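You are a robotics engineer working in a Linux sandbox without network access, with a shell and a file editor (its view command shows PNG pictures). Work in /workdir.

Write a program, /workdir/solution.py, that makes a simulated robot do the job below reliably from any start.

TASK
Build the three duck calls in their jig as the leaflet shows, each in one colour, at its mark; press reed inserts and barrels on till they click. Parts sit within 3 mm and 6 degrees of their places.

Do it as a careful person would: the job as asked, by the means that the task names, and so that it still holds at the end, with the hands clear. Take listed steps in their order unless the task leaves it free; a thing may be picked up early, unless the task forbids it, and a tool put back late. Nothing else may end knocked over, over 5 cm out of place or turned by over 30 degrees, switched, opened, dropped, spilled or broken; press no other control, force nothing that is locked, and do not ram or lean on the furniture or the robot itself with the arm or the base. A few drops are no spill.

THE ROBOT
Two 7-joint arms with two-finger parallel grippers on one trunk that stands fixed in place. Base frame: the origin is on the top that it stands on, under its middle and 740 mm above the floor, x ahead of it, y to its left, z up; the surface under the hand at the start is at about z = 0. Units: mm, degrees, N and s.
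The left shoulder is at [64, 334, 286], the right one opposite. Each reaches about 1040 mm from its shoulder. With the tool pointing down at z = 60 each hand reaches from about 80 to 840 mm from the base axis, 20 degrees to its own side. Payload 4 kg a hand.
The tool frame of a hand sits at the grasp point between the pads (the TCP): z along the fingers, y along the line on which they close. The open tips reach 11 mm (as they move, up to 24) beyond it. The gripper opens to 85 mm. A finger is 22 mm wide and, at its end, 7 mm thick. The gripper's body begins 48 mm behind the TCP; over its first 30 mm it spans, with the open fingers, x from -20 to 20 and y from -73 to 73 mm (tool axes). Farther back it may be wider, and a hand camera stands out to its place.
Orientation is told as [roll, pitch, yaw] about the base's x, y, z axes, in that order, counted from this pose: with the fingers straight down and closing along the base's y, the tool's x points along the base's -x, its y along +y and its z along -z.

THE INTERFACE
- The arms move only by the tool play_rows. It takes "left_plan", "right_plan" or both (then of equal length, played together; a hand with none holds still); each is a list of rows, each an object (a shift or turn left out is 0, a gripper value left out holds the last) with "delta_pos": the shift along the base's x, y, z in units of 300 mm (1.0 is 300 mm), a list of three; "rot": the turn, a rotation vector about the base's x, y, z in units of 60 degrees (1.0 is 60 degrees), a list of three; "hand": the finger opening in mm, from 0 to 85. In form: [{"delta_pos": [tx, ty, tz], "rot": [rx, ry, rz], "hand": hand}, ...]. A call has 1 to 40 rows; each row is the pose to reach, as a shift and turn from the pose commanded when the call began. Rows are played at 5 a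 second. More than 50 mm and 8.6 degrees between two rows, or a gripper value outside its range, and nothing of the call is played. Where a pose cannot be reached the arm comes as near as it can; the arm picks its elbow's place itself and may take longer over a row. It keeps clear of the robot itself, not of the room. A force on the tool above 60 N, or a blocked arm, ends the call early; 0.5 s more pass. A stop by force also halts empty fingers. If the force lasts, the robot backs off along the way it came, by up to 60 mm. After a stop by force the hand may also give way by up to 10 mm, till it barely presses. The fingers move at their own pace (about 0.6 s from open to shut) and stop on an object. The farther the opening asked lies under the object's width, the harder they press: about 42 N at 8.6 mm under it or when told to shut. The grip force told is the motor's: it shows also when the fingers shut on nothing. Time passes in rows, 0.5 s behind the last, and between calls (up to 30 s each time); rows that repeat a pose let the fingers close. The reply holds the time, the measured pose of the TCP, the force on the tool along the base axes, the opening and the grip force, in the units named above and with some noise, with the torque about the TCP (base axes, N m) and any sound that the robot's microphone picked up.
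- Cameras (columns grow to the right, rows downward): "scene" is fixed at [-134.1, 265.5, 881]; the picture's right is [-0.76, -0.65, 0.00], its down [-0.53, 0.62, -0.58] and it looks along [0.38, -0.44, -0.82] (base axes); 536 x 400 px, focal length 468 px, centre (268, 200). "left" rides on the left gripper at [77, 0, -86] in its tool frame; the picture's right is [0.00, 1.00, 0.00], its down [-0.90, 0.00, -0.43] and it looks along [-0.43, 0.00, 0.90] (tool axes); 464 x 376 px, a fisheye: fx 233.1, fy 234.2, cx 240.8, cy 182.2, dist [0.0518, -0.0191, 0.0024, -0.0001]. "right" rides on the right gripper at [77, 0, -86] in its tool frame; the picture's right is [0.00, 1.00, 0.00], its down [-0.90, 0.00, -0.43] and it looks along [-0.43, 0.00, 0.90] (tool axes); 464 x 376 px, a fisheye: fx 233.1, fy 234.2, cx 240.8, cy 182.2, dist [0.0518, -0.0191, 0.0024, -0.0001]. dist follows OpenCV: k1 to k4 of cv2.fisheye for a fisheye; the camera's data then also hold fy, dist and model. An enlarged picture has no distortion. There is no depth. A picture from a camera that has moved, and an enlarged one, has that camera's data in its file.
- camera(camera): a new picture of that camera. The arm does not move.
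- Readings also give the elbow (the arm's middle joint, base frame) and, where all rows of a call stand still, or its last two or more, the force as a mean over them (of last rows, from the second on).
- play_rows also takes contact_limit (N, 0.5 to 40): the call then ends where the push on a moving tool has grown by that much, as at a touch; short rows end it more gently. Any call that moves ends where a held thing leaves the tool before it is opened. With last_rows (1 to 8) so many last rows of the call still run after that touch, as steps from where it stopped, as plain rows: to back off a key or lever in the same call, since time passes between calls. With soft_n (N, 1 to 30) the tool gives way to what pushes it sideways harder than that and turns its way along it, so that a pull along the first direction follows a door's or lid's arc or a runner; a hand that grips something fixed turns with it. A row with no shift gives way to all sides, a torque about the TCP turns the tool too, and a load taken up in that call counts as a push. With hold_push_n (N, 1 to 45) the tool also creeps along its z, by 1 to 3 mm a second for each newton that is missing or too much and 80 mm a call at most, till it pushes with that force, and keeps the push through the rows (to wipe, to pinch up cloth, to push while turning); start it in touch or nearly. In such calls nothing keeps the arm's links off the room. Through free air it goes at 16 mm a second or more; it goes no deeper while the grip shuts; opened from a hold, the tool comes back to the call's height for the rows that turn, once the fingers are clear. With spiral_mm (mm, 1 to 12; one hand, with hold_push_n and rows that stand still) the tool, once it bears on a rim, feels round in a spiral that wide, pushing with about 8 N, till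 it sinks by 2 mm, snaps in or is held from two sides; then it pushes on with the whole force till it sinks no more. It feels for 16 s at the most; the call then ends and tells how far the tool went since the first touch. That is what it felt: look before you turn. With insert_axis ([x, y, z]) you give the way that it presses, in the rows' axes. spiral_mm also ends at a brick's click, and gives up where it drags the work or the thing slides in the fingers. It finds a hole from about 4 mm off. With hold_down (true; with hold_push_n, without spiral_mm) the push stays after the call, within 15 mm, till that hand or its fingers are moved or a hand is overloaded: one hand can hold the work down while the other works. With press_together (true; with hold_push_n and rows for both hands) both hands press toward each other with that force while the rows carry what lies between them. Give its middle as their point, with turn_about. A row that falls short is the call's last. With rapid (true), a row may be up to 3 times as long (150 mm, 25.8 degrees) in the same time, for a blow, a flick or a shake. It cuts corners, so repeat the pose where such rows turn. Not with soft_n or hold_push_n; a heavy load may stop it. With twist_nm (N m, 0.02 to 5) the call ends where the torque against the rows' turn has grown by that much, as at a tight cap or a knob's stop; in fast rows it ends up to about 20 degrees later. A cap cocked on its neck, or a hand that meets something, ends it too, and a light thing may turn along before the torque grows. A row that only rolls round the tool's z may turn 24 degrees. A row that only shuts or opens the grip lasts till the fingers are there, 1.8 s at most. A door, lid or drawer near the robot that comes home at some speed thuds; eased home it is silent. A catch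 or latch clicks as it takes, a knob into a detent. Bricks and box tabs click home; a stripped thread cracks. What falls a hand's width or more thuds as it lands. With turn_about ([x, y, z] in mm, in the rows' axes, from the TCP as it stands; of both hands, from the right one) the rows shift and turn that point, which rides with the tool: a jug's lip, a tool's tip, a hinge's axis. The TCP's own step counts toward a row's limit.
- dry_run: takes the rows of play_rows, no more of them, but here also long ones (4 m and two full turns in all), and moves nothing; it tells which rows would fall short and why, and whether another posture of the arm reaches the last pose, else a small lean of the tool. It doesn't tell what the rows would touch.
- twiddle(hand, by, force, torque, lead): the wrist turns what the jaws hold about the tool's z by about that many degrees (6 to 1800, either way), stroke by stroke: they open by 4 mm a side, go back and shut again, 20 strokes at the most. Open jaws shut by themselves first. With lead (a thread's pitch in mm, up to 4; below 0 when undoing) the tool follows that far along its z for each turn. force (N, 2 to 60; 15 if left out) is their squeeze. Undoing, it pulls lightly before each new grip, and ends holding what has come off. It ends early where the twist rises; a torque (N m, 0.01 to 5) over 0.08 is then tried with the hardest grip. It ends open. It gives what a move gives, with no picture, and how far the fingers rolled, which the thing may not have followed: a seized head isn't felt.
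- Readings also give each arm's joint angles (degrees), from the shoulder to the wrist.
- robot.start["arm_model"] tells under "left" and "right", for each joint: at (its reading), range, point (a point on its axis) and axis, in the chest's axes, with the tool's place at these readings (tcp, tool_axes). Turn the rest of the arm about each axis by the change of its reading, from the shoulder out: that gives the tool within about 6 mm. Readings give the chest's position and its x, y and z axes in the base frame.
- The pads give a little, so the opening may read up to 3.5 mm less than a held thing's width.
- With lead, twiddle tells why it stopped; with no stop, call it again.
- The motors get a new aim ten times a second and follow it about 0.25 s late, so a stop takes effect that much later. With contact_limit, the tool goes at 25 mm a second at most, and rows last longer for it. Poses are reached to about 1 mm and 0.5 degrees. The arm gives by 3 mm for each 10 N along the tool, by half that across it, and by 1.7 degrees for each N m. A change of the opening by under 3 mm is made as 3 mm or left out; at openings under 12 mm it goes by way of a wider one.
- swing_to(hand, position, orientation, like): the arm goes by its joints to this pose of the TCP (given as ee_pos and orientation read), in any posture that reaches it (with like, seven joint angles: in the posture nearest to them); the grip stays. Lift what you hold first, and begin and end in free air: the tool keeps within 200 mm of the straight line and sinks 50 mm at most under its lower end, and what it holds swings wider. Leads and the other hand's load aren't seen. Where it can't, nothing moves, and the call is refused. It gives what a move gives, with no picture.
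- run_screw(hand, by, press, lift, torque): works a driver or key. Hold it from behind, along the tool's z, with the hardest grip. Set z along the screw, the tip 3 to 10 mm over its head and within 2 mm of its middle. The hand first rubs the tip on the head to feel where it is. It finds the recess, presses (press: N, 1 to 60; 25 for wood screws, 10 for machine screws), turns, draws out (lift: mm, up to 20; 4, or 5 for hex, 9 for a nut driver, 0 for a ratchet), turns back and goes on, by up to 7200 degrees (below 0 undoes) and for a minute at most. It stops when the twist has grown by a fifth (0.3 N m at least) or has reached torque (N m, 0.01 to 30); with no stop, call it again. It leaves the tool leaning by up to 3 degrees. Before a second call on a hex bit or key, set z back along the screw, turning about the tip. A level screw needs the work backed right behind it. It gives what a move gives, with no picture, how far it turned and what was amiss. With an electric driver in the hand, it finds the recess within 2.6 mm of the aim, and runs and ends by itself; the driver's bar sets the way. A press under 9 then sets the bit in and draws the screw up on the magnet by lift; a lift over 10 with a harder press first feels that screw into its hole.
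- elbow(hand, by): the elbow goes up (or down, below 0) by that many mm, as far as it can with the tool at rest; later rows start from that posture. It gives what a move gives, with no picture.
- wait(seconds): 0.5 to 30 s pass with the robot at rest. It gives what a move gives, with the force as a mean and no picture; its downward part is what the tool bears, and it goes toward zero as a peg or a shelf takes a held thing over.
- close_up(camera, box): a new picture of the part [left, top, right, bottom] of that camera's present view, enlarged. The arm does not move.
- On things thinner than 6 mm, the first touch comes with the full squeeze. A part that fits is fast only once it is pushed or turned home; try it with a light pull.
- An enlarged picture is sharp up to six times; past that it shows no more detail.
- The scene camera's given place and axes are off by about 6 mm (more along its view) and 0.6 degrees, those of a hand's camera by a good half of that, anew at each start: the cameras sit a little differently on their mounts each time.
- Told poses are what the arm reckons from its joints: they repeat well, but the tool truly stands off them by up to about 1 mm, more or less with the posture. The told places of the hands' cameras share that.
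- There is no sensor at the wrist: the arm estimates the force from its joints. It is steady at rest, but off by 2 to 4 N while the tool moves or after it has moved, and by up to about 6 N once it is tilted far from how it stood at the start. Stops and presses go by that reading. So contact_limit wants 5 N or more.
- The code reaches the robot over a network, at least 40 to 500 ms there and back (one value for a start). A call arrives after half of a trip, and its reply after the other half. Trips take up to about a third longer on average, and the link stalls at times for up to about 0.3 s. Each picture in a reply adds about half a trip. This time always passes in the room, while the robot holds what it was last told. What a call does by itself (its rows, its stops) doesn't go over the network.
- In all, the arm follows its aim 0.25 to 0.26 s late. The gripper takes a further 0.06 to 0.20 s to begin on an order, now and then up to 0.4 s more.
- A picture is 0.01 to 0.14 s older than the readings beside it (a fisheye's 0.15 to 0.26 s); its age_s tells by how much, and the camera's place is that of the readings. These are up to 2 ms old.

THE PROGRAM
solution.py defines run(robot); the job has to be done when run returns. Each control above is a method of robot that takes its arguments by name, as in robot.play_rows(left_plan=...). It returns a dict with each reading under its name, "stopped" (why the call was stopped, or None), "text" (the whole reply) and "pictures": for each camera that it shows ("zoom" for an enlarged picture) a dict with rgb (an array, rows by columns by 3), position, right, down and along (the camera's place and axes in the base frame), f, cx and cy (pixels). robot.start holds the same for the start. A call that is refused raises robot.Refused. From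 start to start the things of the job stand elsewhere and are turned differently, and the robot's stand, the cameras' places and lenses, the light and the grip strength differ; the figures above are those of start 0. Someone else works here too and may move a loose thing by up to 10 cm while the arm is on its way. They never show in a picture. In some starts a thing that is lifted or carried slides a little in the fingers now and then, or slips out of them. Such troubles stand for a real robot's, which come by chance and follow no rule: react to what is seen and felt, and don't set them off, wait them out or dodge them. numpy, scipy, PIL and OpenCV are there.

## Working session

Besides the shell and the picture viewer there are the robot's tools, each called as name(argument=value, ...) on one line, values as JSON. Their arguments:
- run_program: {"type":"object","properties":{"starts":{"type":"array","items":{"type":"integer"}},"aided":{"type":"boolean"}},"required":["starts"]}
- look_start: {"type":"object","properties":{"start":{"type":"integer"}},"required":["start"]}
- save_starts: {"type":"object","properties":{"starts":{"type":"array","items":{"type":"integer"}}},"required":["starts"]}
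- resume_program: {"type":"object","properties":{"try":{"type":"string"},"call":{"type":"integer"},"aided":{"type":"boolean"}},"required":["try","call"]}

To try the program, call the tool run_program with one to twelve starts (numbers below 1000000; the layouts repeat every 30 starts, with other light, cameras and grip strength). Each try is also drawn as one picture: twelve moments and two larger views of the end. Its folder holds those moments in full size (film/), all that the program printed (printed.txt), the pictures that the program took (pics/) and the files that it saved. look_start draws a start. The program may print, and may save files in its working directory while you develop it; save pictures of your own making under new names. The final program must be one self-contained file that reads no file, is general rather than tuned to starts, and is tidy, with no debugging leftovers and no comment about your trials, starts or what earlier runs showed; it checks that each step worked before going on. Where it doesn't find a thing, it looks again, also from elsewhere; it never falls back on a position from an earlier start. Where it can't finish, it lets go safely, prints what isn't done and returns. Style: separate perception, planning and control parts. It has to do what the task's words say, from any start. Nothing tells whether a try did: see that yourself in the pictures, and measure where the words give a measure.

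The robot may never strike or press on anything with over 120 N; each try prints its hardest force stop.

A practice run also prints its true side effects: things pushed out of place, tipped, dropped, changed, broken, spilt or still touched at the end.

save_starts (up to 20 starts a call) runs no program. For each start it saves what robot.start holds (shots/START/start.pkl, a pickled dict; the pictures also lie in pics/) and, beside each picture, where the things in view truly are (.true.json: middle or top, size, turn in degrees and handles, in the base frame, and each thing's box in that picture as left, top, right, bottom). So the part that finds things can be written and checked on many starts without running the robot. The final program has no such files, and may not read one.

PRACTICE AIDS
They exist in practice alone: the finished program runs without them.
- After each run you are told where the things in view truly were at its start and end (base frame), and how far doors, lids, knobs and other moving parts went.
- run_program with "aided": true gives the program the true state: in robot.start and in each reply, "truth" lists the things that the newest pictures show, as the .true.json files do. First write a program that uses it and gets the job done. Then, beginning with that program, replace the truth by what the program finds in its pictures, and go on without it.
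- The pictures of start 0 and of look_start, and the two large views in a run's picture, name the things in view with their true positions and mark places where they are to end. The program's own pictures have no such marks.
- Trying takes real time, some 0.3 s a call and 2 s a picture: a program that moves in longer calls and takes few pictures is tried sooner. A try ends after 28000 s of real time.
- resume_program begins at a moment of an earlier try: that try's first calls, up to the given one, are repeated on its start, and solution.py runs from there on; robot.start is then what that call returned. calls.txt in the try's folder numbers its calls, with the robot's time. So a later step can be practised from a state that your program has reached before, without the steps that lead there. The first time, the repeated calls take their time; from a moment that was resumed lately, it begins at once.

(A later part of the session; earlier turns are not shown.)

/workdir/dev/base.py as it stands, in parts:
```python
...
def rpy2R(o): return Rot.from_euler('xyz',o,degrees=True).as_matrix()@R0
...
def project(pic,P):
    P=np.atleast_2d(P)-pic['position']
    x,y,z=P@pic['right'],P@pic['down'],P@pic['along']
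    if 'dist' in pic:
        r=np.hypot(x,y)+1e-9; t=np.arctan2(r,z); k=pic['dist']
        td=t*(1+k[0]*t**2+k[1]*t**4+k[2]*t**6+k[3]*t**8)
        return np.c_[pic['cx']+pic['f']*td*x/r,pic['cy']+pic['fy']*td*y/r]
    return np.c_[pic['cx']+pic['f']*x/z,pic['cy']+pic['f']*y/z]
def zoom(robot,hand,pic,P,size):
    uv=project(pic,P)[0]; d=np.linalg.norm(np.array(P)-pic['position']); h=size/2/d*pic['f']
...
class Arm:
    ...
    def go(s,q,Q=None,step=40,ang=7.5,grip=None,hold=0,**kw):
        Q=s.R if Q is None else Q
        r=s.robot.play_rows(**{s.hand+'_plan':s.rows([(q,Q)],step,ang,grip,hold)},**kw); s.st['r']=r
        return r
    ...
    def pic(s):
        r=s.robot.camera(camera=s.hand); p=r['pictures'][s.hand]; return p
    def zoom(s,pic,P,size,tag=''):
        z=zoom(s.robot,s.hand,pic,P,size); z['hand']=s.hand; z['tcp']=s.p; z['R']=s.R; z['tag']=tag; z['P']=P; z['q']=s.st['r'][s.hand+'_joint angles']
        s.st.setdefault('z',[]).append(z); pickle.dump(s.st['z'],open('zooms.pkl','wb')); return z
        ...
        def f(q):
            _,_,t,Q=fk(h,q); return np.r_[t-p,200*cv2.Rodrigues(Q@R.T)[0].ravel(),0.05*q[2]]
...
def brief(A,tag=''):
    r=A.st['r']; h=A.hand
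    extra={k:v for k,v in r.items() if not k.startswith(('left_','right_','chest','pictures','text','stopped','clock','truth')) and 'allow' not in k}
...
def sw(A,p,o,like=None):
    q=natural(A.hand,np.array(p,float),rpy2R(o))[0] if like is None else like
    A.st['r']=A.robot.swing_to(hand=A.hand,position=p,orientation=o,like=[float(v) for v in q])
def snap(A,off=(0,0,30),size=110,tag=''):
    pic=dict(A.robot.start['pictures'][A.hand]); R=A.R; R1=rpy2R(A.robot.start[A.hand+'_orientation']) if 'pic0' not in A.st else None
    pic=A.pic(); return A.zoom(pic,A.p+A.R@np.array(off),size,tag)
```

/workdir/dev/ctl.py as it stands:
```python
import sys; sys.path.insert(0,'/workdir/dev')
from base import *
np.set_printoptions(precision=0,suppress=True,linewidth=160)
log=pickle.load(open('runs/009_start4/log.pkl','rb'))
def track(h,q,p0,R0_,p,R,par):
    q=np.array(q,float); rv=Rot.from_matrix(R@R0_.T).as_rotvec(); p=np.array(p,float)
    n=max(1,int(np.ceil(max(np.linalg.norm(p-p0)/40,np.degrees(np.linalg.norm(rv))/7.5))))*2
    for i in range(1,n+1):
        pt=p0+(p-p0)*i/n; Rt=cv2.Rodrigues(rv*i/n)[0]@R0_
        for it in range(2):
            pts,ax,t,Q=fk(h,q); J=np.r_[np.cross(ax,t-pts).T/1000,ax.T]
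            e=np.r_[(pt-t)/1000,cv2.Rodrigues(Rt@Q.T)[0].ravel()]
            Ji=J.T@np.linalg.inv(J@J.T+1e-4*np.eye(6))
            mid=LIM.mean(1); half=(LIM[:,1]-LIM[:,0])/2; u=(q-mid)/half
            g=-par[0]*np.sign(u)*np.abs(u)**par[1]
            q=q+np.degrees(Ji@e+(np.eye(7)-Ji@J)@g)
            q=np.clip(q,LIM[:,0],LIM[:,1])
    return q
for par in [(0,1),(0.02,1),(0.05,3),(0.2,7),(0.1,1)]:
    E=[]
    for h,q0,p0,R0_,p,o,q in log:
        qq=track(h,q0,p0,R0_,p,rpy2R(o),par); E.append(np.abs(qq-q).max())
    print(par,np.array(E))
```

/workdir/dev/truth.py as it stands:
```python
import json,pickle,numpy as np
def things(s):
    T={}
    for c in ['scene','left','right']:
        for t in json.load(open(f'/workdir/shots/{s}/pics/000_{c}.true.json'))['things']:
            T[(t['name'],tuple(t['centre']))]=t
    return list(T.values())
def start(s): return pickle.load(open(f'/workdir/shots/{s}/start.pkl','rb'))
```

View /workdir/view/a.png

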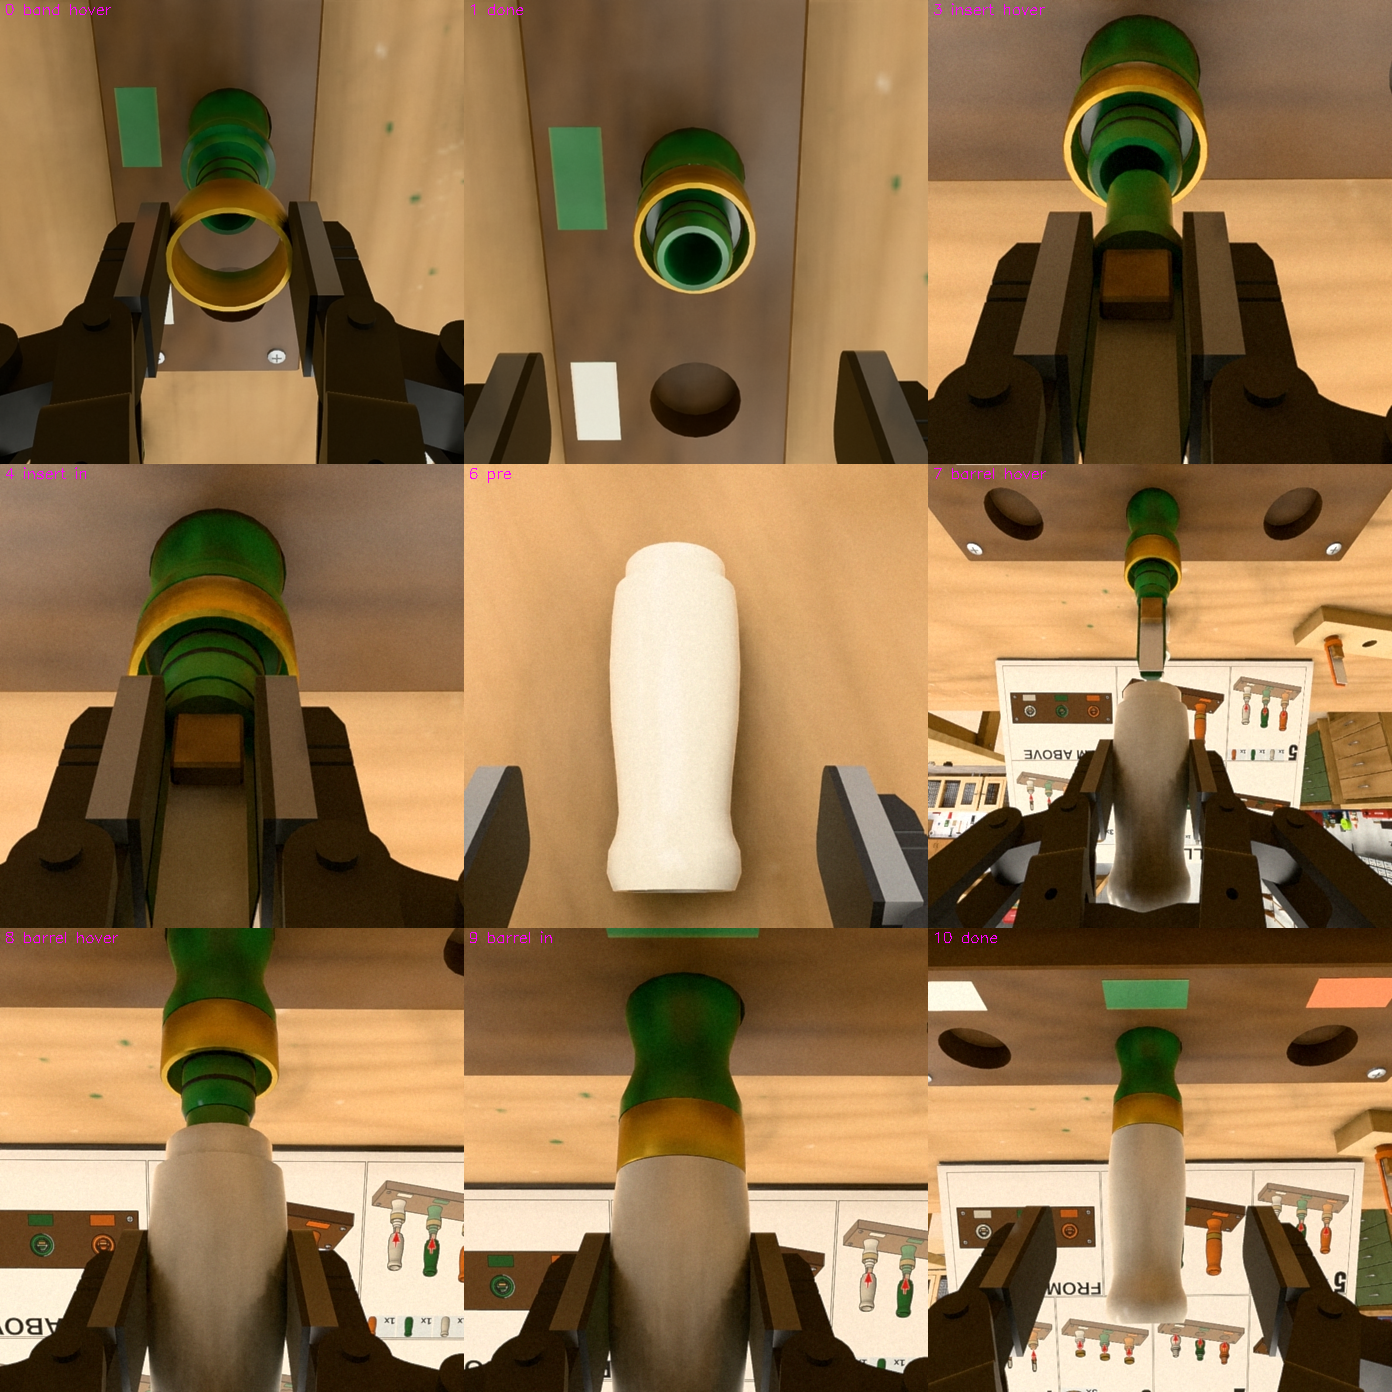

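save_starts(starts=[30,31,32,33,34,35,36,37,38,39,40,41,42,43,44,45,46,47,48,49])

```text
shots/30: start.pkl, pics/000_scene.true.json, pics/000_right.true.json, pics/000_left.true.json
shots/31: start.pkl, pics/000_scene.true.json, pics/000_right.true.json, pics/000_left.true.json
shots/32: start.pkl, pics/000_scene.true.json, pics/000_right.true.json, pics/000_left.true.json
shots/33: start.pkl, pics/000_scene.true.json, pics/000_right.true.json, pics/000_left.true.json
shots/34: start.pkl, pics/000_scene.true.json, pics/000_right.true.json, pics/000_left.true.json
shots/35: start.pkl, pics/000_scene.true.json, pics/000_right.true.json, pics/000_left.true.json
shots/36: start.pkl, pics/000_scene.true.json, pics/000_right.true.json, pics/000_left.true.json
shots/37: start.pkl, pics/000_scene.true.json, pics/000_right.true.json, pics/000_left.true.json
shots/38: start.pkl, pics/000_scene.true.json, pics/000_right.true.json, pics/000_left.true.json
shots/39: start.pkl, pics/000_scene.true.json, pics/000_right.true.json, pics/000_left.true.json
shots/40: start.pkl, pics/000_scene.true.json, pics/000_right.true.json, pics/000_left.true.json
shots/41: start.pkl, pics/000_scene.true.json, pics/000_right.true.json, pics/000_left.true.json
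shots/42: start.pkl, pics/000_scene.true.json, pics/000_right.true.json, pics/000_left.true.json
shots/43: start.pkl, pics/000_scene.true.json, pics/000_right.true.json, pics/000_left.true.json
shots/44: start.pkl, pics/000_scene.true.json, pics/000_right.true.json, pics/000_left.true.json
shots/45: start.pkl, pics/000_scene.true.json, pics/000_right.true.json, pics/000_left.true.json
shots/46: start.pkl, pics/000_scene.true.json, pics/000_right.true.json, pics/000_left.true.json
shots/47: start.pkl, pics/000_scene.true.json, pics/000_right.true.json, pics/000_left.true.json
shots/48: start.pkl, pics/000_scene.true.json, pics/000_right.true.json, pics/000_left.true.json
shots/49: start.pkl, pics/000_scene.true.json, pics/000_right.true.json, pics/000_left.true.json
```

```bash
cd /workdir/dev; cat > feat.py <<'E'
from truth import *; from base import *
np.set_printoptions(precision=2,suppress=True,linewidth=160)
for s in (0,1):
    a=sorted((t['name'],t['centre']) for t in things(s)); b=sorted((t['name'],t['centre']) for t in things(s+30)); print(a[:2],b[:2])
print(start(0)['pictures']['left']['f'],start(30)['pictures']['left']['f'],start(30)['pictures']['left']['dist'],start(1)['pictures']['left']['f'])
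F={}; tabs=[]
for s in range(50):
    d=start(s); T=things(s)
    for h in ('left','right'):
        p=d['pictures'][h]; im=p['rgb'].astype(np.float32)
        ref=np.median(im[10:130,60:400].reshape(-1,3),0); tabs.append(ref)
        lg=np.log((im+8)/(ref+8)); f=np.dstack([lg[...,0]-lg[...,1],lg[...,1]-lg[...,2],lg@[.3,.59,.11]])
        for t in T:
            n=t['name']; c=np.array(t['centre'])
            if 'leaflet' in n: continue
            if 'block' in n: a=np.radians(t['yaw']); c=c+[24*np.cos(a),24*np.sin(a),10]
            if 'band' in n:
                v=p['position']-c; v[2]=0; c=c+16*v/np.linalg.norm(v)
            u,v=project(p,c)[0]
            if 30<u<430 and 5<v<200: F.setdefault(n,[]).append(f[int(v),int(u)])
        for k in range(30):
            c=np.array([np.random.uniform(100,450),np.random.uniform(-500,500),0]); u,v=project(p,c)[0]
            if 30<u<430 and 5<v<150 and abs(c[1])>250: F.setdefault('table',[]).append(f[int(v),int(u)])
print(np.percentile(tabs,[0,10,50,90,100],axis=0))
for n in sorted(F): print(n.ljust(20),len(F[n]),*np.percentile(F[n],[3,25,50,75,97],axis=0).T)
E
python3 feat.py
```

```text
[('brass band', [174.0, -183.0, 7.0]), ('brass band', [351.0, -440.0, 7.0])] [('brass band', [174.0, -183.0, 7.0]), ('brass band', [351.0, -440.0, 7.0])]
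[('brass band', [285.0, -433.0, 7.0]), ('brass band', [369.0, -484.0, 7.0])] [('brass band', [285.0, -433.0, 7.0]), ('brass band', [369.0, -484.0, 7.0])]
233.1 233.1 [ 0.05 -0.02  0.   -0.  ] 233.1
[[120.    92.    54.  ]
 [155.9  118.9   69.45]
 [179.   136.    86.  ]
 [214.1  164.   108.1 ]
 [241.   192.   135.  ]]
brass band           173 [-0.09  0.02  0.08  0.17  0.23] [0.01 0.19 0.53 1.28 1.8 ] [-0.92 -0.73 -0.46 -0.24  0.14]
green call barrel    50 [-1.55 -1.37 -1.11 -0.71 -0.51] [-0.19 -0.03  0.19  0.31  0.51] [-0.89 -0.68 -0.52 -0.19  0.08]
green call bell      47 [-1.93 -1.61 -1.31 -1.   -0.45] [-0.08  0.56  0.7   0.83  1.15] [-1.81 -1.26 -1.07 -0.95 -0.36]
green reed insert    54 [-0.51 -0.21 -0.08  0.01  0.06] [-0.15 -0.06  0.12  0.31  0.89] [-0.91 -0.61 -0.42 -0.2  -0.05]
orange call barrel   62 [0.13 0.23 0.31 0.36 0.41] [-0.15  0.08  0.35  0.71  1.54] [-0.4  -0.16 -0.    0.07  0.22]
orange call bell     44 [0.33 0.38 0.41 0.46 0.53] [0.54 1.21 1.49 1.73 2.  ] [-0.91 -0.68 -0.5  -0.38 -0.22]
orange reed insert   64 [-0.05  0.02  0.13  0.25  0.41] [-0.12  0.04  0.2   0.56  1.65] [-0.93 -0.57 -0.38 -0.24 -0.06]
reed block           65 [-0.15 -0.09 -0.09 -0.08  0.24] [-0.11 -0.08 -0.07 -0.05  0.72] [-0.54  0.11  0.17  0.21  0.25]
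table                508 [-0.12 -0.01 -0.    0.01  0.04] [-0.09 -0.02 -0.01  0.01  0.13] [-0.3  -0.01  0.04  0.09  0.18]
white call barrel    54 [-0.28 -0.24 -0.22 -0.21 -0.19] [-0.41 -0.36 -0.34 -0.32 -0.29] [0.21 0.37 0.43 0.5  0.57]
white call bell      38 [-0.23 -0.2  -0.19 -0.17 -0.14] [-0.41 -0.33 -0.29 -0.27 -0.14] [-0.8   0.1   0.18  0.31  0.45]
white reed insert    49 [-0.19 -0.14 -0.07  0.01  0.07] [-0.3  -0.23 -0.09  0.05  0.33] [-0.63 -0.44 -0.19  0.06  0.23]
```

```bash
cd /workdir
cat dev/base.py > solution.py; cat >> solution.py <<'E'
def run(robot):
    st={'r':robot.start}; L=Arm(robot,'left',st); A=Arm(robot,'right',st)
    sw(L,[330,300,350],[0,0,90]); sw(A,[350,-300,350],[0,0,-60])
    A.go([350,-150,330],rpy2R([0,0,0])); A.go([350,-200,330],rpy2R([0,-60,60]))
    A.go([350,-200,330],rpy2R([0,-64,80]))
    for g,yaw in ((85,90),(85,180),(20,90)):
        L.go([350,200,200],rpy2R([0,0,yaw]),grip=g,hold=4); pic=A.pic(); z=A.zoom(pic,[350,200,310],330,'hand'); brief(L); brief(A)
    A.go([350,-200,330],rpy2R([0,0,0])); A.go([350,-300,350],rpy2R([0,0,-60]))
    H=np.array([357.5,-50,0]); up=lambda z: np.array([0,0,z])
    def fine(A,p,Y): A.go(p,Y,hold=1); A.go(p,Y,hold=1)
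    def spiral(A,f,tag,**kw):
        st['r']=robot.play_rows(**{A.hand+'_plan':[{'delta_pos':[0,0,0]}]*3},hold_push_n=f,**kw); brief(A,tag)
    Y=rpy2R([0,0,90]); B=np.array([480,33,0])
    L.go(B+up(150),Y,grip=45); L.go(B+up(82),Y,hold=1); L.go(B+up(82),Y,grip=0,hold=4)
    L.go(B+up(180),Y); L.go(H+up(180),Y); fine(L,H+up(110),Y); spiral(L,8,'bell',spiral_mm=3)
    L.go(L.p,grip=45,hold=3); L.go(L.p+up(80),hold=1)
    B=np.array([499,-34,0])
    L.go(B+up(130),Y,grip=50); L.go(B+up(26),Y,hold=1); L.go(B+up(26),Y,grip=0,hold=4); L.go(B+up(150),Y); L.go(H+up(150),Y)
    fine(L,H+up(98)+[2.5,0,0],Y); spiral(L,8,'band',spiral_mm=3)
    L.go(L.p,grip=50,hold=3); L.go(L.p+up(80),hold=1); L.go([330,300,350],Y)
    Y=rpy2R([0,0,-12]); B=np.array([512,312,0])
    sw(L,[400,250,350],[0,0,-12],[-40,30,-70,85,30,85,140])
    L.go(B+up(130),Y,grip=32); L.go(B+up(51),Y,hold=1); L.go(B+up(51),Y,grip=20,hold=2); L.go(B+up(51),Y,grip=0,hold=4); brief(L,'insert'); L.go(B+up(100),Y,step=10); L.go(B+up(180),Y)
    Y=rpy2R([0,0,20]); L.go(H+up(180),Y); fine(L,H+up(134)+[2.5,1,0],Y); spiral(L,8,'insert',spiral_mm=3)
    for f in (14,20,26): spiral(L,f,'press %d'%f)
    L.go(L.p+up(4),Y,hold=3); brief(L,'pull'); L.go(L.p-up(4),Y,hold=3); brief(L,'back')
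    L.go(L.p,rpy2R([0,0,0]),ang=3,hold=3); brief(L,'twist'); print(st['r']['left_ft_torque'])
    L.go(L.p,grip=35,hold=3); L.go(L.p+up(70),hold=1); snap(L,(0,0,70),90,tag='done'); L.go([330,200,300],rpy2R([0,0,66]))
    a=np.array([np.cos(np.radians(66)),np.sin(np.radians(66)),0]); G=np.array([454.7,-167.5,16])-a*9
    Y=rpy2R([0,45,66]); P=G-Y[:,2]*14.5
    L.go(P+up(200),Y,grip=55); L.go(P-Y[:,2]*60,Y,hold=1); L.go(P,Y,hold=1); L.go(P,Y,grip=0,hold=4); L.go(P+up(200),Y)
    Y=rpy2R([0,-45,0]); T=H+up(33.5)-Y[:,2]*14.5
    L.go(T+up(200),Y); fine(L,T+up(140)+[2.5,0,0],Y)
    L.go(L.p-up(85),Y,step=4,contact_limit=6); brief(L,'down')
    spiral(L,8,'barrel',spiral_mm=3,insert_axis=[0,0,-1])
    for f in (14,20,26,35): spiral(L,f,'press %d'%f,spiral_mm=1,insert_axis=[0,0,-1])
    L.go(L.p,grip=60,hold=3); L.go(L.p-Y[:,2]*60,Y,hold=1); snap(L,(0,0,70),170,tag='done')
E
```

```text
(no output)
```

run_program(starts=[4])

```text
start 4: the program ran to its end; ended at 250 s after 77 calls; force stops 0; side effects: none; picture: runs/014_start4/film.png
truly, at the start (base frame, mm): orange call bell middle [126.0, 180.0, 37.0], turned -2.0 degrees; brass band middle [499.0, -34.0, 7.0], turned -80.0 degrees; green call bell middle [324.0, 313.0, 37.0], turned -63.0 degrees; brass band middle [268.0, -302.0, 7.0], turned 70.0 degrees; white call bell middle [480.0, 33.0, 37.0], turned 73.0 degrees; brass band middle [156.0, -280.0, 7.0], turned -166.0 degrees; orange reed insert middle [493.0, 218.0, 39.0], turned -102.0 degrees; orange call barrel middle [137.0, 26.0, 16.0], turned -14.0 degrees; green reed insert middle [502.0, 265.0, 39.0], turned -102.0 degrees; green call barrel middle [278.0, -198.0, 16.0], turned -114.0 degrees; white reed insert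 middle [512.0, 312.0, 39.0], turned -102.0 degrees; white call barrel middle [455.0, -168.0, 16.0], turned 66.0 degrees; reed block middle [502.0, 265.0, 10.0], turned -102.0 degrees; duck call set leaflet middle [661.0, 31.0, 133.0], turned -90.0 degrees
truly, at the end (base frame, mm): orange call bell middle [126.0, 180.0, 37.0], turned -2.0 degrees; brass band middle [359.0, -51.0, 63.0], turned -85.0 degrees; green call bell middle [324.0, 313.0, 37.0], turned -63.0 degrees; brass band middle [268.0, -302.0, 7.0], turned 70.0 degrees; white call bell middle [358.0, -51.0, 45.0], turned 66.0 degrees; brass band middle [156.0, -280.0, 7.0], turned -166.0 degrees; orange reed insert middle [493.0, 218.0, 39.0], turned -102.0 degrees; orange call barrel middle [137.0, 26.0, 16.0], turned -14.0 degrees; green reed insert middle [503.0, 265.0, 39.0], turned -102.0 degrees; green call barrel middle [278.0, -198.0, 16.0], turned -114.0 degrees; white reed insert middle [316.0, -54.0, 49.0], turned -70.0 degrees; white call barrel middle [269.0, -57.0, 25.0], turned 49.0 degrees; duck call set leaflet middle [661.0, 31.0, 133.0], turned -90.0 degrees; reed block middle [503.0, 265.0, 10.0], turned -102.0 degrees
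85.1 0.1  
 t19 [350.5, -200.2, 330.5] [0.0, -64.0, 79.9] F [0.1, -1.0, -1.5] w 85.1 0.0  
 t24 [350.2, 199.9, 200.0] [-0.3, -0.1, -180.0] F [0.2, 2.4, -1.0] w 85.1 0.1  
 t24 [350.5, -200.3, 330.5] [-0.1, -64.0, 79.9] F [0.2, -1.0, -1.5] w 85.1 0.0  
 t29 [350.0, 199.7, 200.2] [0.4, 0.0, 90.1] F [0.2, 0.7, -1.3] w 20.4 0.0  
 t29 [350.5, -200.3, 330.6] [-0.1, -64.0, 79.9] F [0.2, -1.1, -1.3] w 85.1 0.0  
bell t66 [356.8, -49.1, 89.9] [-0.6, 0.9, 88.6] F [-1.0, -3.0, 7.7] w 18.9 38.7  {'the left tool went since the first touch': [-1.3, 1.7, -0.3]}
band t91 [358.3, -47.9, 82.1] [0.0, 0.8, 89.7] F [1.2, 0.9, 1.5] w 31.4 38.4 stopped in row 3 (left hand): it sank and bears again, or is held from {'the left tool went since the first touch': [-1.2, 2.5, -6.1]}
insert t110 [511.4, 311.7, 51.1] [0.1, 0.0, -12.0] F [0.5, 0.4, 2.0] w 15.9 38.7  
insert t136 [359.7, -51.0, 129.2] [0.0, -0.3, 21.2] F [2.7, 3.1, 7.2] w 15.9 38.8  {'the left tool went since the first touch': [-1.3, -1.1, -0.1]}
press 14 t137 [359.7, -51.7, 129.1] [-0.3, -0.3, 20.2] F [2.8, 4.6, 13.8] w 15.9 38.7  
press 20 t139 [360.0, -51.9, 128.9] [-0.3, -0.4, 20.2] F [1.8, 4.0, 17.9] w 15.9 39.0  
press 26 t140 [361.0, -52.8, 128.5] [-0.5, -0.5, 20.2] F [1.2, 4.4, 26.1] w 15.9 38.4  
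pull t142 [360.8, -52.6, 128.7] [-0.3, 0.0, 20.2] F [2.1, 3.1, 18.7] w 15.9 38.7  
back t143 [361.2, -53.1, 128.6] [0.0, -0.2, 19.8] F [1.2, 3.7, 26.2] w 15.9 38.9  
twist t146 [361.5, -53.2, 128.6] [0.3, -0.3, 0.2] F [0.9, 3.3, 26.3] w 15.9 39.1  
[-0.21, -0.08, -0.15]
down t172 [350.4, -50.4, 167.3] [-0.3, -45.0, 0.2] F [1.8, 1.4, 0.8] w 33.3 38.7 stopped in row 7 (left hand): the force on the tool changed by as much 
barrel t177 [349.8, -50.5, 126.9] [0.7, -45.1, -0.4] F [0.3, 0.9, 2.9] w 33.3 38.7 stopped in row 3 (left hand): it sank and bears again, or is held from {'the left tool went since the first touch': [0.1, 0.8, -40.1]}
press 14 t194 [350.9, -51.6, 126.4] [0.5, -45.4, 0.9] F [2.4, 1.7, 8.5] w 33.3 38.4  {'the left tool went since the first touch': [1.0, -0.8, -0.3]}
press 20 t212 [350.8, -51.7, 126.3] [0.4, -45.3, 0.0] F [2.9, 0.6, 7.5] w 33.3 38.9  {'the left tool went since the first touch': [-0.1, -0.2, 0.0]}
press 26 t228 [350.4, -52.1, 126.3] [0.6, -45.5, -0.2] F [3.0, 0.3, 8.3] w 33.3 38.9  {'the left tool went since the first touch': [-0.6, -0.3, 0.0]}
press 35 t246 [350.8, -52.3, 126.3] [0.5, -45.3, -0.3] F [1.2, 1.1, 7.9] w 33.3 38.8  {'the left tool went since the first touch': [0.2, -0.1, 0.0]}
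```

```bash
cd /workdir; ls; wc -l dev/*.py; cat dev/base.py
```

```text
dev
pics
runs
shots
solution.py
start0
view
   87 dev/base.py
   23 dev/ctl.py
   25 dev/feat.py
   49 dev/fit0.py
    5 dev/jig0.py
   27 dev/jigfit.py
   21 dev/jigfit2.py
   30 dev/kin0.py
   28 dev/maps.py
   13 dev/mont.py
   51 dev/prof.py
   14 dev/sheet.py
   13 dev/tri.py
    8 dev/truth.py
    8 dev/zs.py
  402 total
import numpy as np, cv2
from scipy.spatial.transform import Rotation as Rot
R0=np.diag([-1.,1,-1])
def rpy2R(o): return Rot.from_euler('xyz',o,degrees=True).as_matrix()@R0
def R2rpy(R): return Rot.from_matrix(R@R0.T).as_euler('xyz',degrees=True)
CAM_P=np.array([77.,0,-86]); CAM_A=np.array([-.43,0,.903])
def project(pic,P):
    P=np.atleast_2d(P)-pic['position']
    x,y,z=P@pic['right'],P@pic['down'],P@pic['along']
    if 'dist' in pic:
        r=np.hypot(x,y)+1e-9; t=np.arctan2(r,z); k=pic['dist']
        td=t*(1+k[0]*t**2+k[1]*t**4+k[2]*t**6+k[3]*t**8)
        return np.c_[pic['cx']+pic['f']*td*x/r,pic['cy']+pic['fy']*td*y/r]
    return np.c_[pic['cx']+pic['f']*x/z,pic['cy']+pic['f']*y/z]
def zoom(robot,hand,pic,P,size):
    uv=project(pic,P)[0]; d=np.linalg.norm(np.array(P)-pic['position']); h=size/2/d*pic['f']
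    return robot.close_up(camera=hand,box=[max(0,int(uv[0]-h)),max(0,int(uv[1]-h)),min(464,int(uv[0]+h)),min(376,int(uv[1]+h))])['pictures']['zoom']
def lookfrom(robot,hand,cam,pitch,yaw):
    R=rpy2R([0,pitch,yaw]); p=np.array(cam)-R@CAM_P
    r=robot.swing_to(hand=hand,position=[float(v) for v in p],orientation=[0,pitch,yaw])
    robot.wait(seconds=0.5)
    return robot.camera(camera=hand)['pictures'][hand]
import pickle
class Arm:
    def __init__(s,robot,hand,st): s.robot=robot; s.hand=hand; s.st=st
    @property
    def p(s): return np.array(s.st['r'][s.hand+'_ee_pos'])
    @property
    def R(s): return rpy2R(s.st['r'][s.hand+'_orientation'])
    def rows(s,way,step=40,ang=7.5,grip=None,hold=0):
        p0,R0_=s.p,s.R; p,R=p0,R0_; out=[]
        for q,Q in way:
            q=np.array(q,float); rv=Rot.from_matrix(Q@R.T).as_rotvec()
            n=max(1,int(np.ceil(max(np.linalg.norm(q-p)/step,np.degrees(np.linalg.norm(rv))/ang))))
            for i in range(1,n+1):
                t=i/n; Ri=Rot.from_rotvec(rv*t).as_matrix()@R
                row={'delta_pos':((p+(q-p)*t-p0)/300).tolist(),'rot':(Rot.from_matrix(Ri@R0_.T).as_rotvec(degrees=True)/60).tolist()}
                if grip is not None: row['hand']=grip
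                out.append(row)
            p,R=q,Q
        return out+[out[-1]]*hold
    def go(s,q,Q=None,step=40,ang=7.5,grip=None,hold=0,**kw):
        Q=s.R if Q is None else Q
        r=s.robot.play_rows(**{s.hand+'_plan':s.rows([(q,Q)],step,ang,grip,hold)},**kw); s.st['r']=r
        return r
    def camat(s,cam,pitch,yaw,roll=0):
        R=rpy2R([roll,pitch,yaw]); r=s.go(np.array(cam)-R@CAM_P,R,hold=2)
        print(s.hand,r['stopped'],s.p,r[s.hand+'_orientation'],r[s.hand+'_joint angles'],list(r.get('pictures',{})))
        return s.pic()
    def pic(s):
        r=s.robot.camera(camera=s.hand); p=r['pictures'][s.hand]; return p
    def zoom(s,pic,P,size,tag=''):
        z=zoom(s.robot,s.hand,pic,P,size); z['hand']=s.hand; z['tcp']=s.p; z['R']=s.R; z['tag']=tag; z['P']=P; z['q']=s.st['r'][s.hand+'_joint angles']
        s.st.setdefault('z',[]).append(z); pickle.dump(s.st['z'],open('zooms.pkl','wb')); return z
AXES={'left':np.array([[0,0,-1],[0,1,0],[0,0,1],[0,1,0],[0,0,1],[0,1,0],[0,0,1.]]),'right':np.array([[0,0,1],[0,1,0],[0,0,-1],[0,1,0],[0,0,-1],[0,1,0],[0,0,-1.]])}
def PTS(h):
    s=1 if h=='left' else -1
    return np.array([[60,330*s,157.6],[60,335.4*s,285.9],[60,341.7*s,496.3],[60,335.3*s,706.7],[60,329*s,915.1],[60,328.8*s,1021],[60,328.65*s,1188.4],[60,328.65*s,1330.5]])
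LIM=np.array([[-175,175],[-126,126],[-175,175],[2,145],[-175,175],[-117,117],[-175,175.]])
def fk(h,q):
    R=np.eye(3); t=np.zeros(3); pts=[]; axs=[]; P=PTS(h)
    for p,a,qi in zip(P,AXES[h],q):
        pts.append(R@p+t); axs.append(R@a)
        Q=cv2.Rodrigues(a*np.radians(qi))[0]
        t=t+R@(p-Q@p); R=R@Q
    return np.array(pts),np.array(axs),R@P[7]+t,R@np.diag([-1.,-1,1])
def natural(h,p,R):
    from scipy.optimize import least_squares
    s=-1 if h=='left' else 1
    w=np.array(p)-309.5*R[:,2]; az=np.degrees(np.arctan2(w[1]+330*s,w[0]-60))
    best=None
    for q7 in (-90,90):
        def f(q):
            _,_,t,Q=fk(h,q); return np.r_[t-p,200*cv2.Rodrigues(Q@R.T)[0].ravel(),0.05*q[2]]
        r=least_squares(f,[s*az,20,0,90,0,70,q7],bounds=LIM.T)
        if best is None or r.cost<best.cost: best=r
    return best.x,best.cost
def brief(A,tag=''):
    r=A.st['r']; h=A.hand
    extra={k:v for k,v in r.items() if not k.startswith(('left_','right_','chest','pictures','text','stopped','clock','truth')) and 'allow' not in k}
    print(tag,'t%.0f'%r['clock'],np.round(A.p,1).tolist(),r[h+'_orientation'],'F',r[h+'_wrist_force'],'w',r[h+'_grip_width'],r[h+'_grasp_force'],(r['stopped'] or '')[:70],extra or '')
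def sw(A,p,o,like=None):
    q=natural(A.hand,np.array(p,float),rpy2R(o))[0] if like is None else like
    A.st['r']=A.robot.swing_to(hand=A.hand,position=p,orientation=o,like=[float(v) for v in q])
def snap(A,off=(0,0,30),size=110,tag=''):
    pic=dict(A.robot.start['pictures'][A.hand]); R=A.R; R1=rpy2R(A.robot.start[A.hand+'_orientation']) if 'pic0' not in A.st else None
    pic=A.pic(); return A.zoom(pic,A.p+A.R@np.array(off),size,tag)
```

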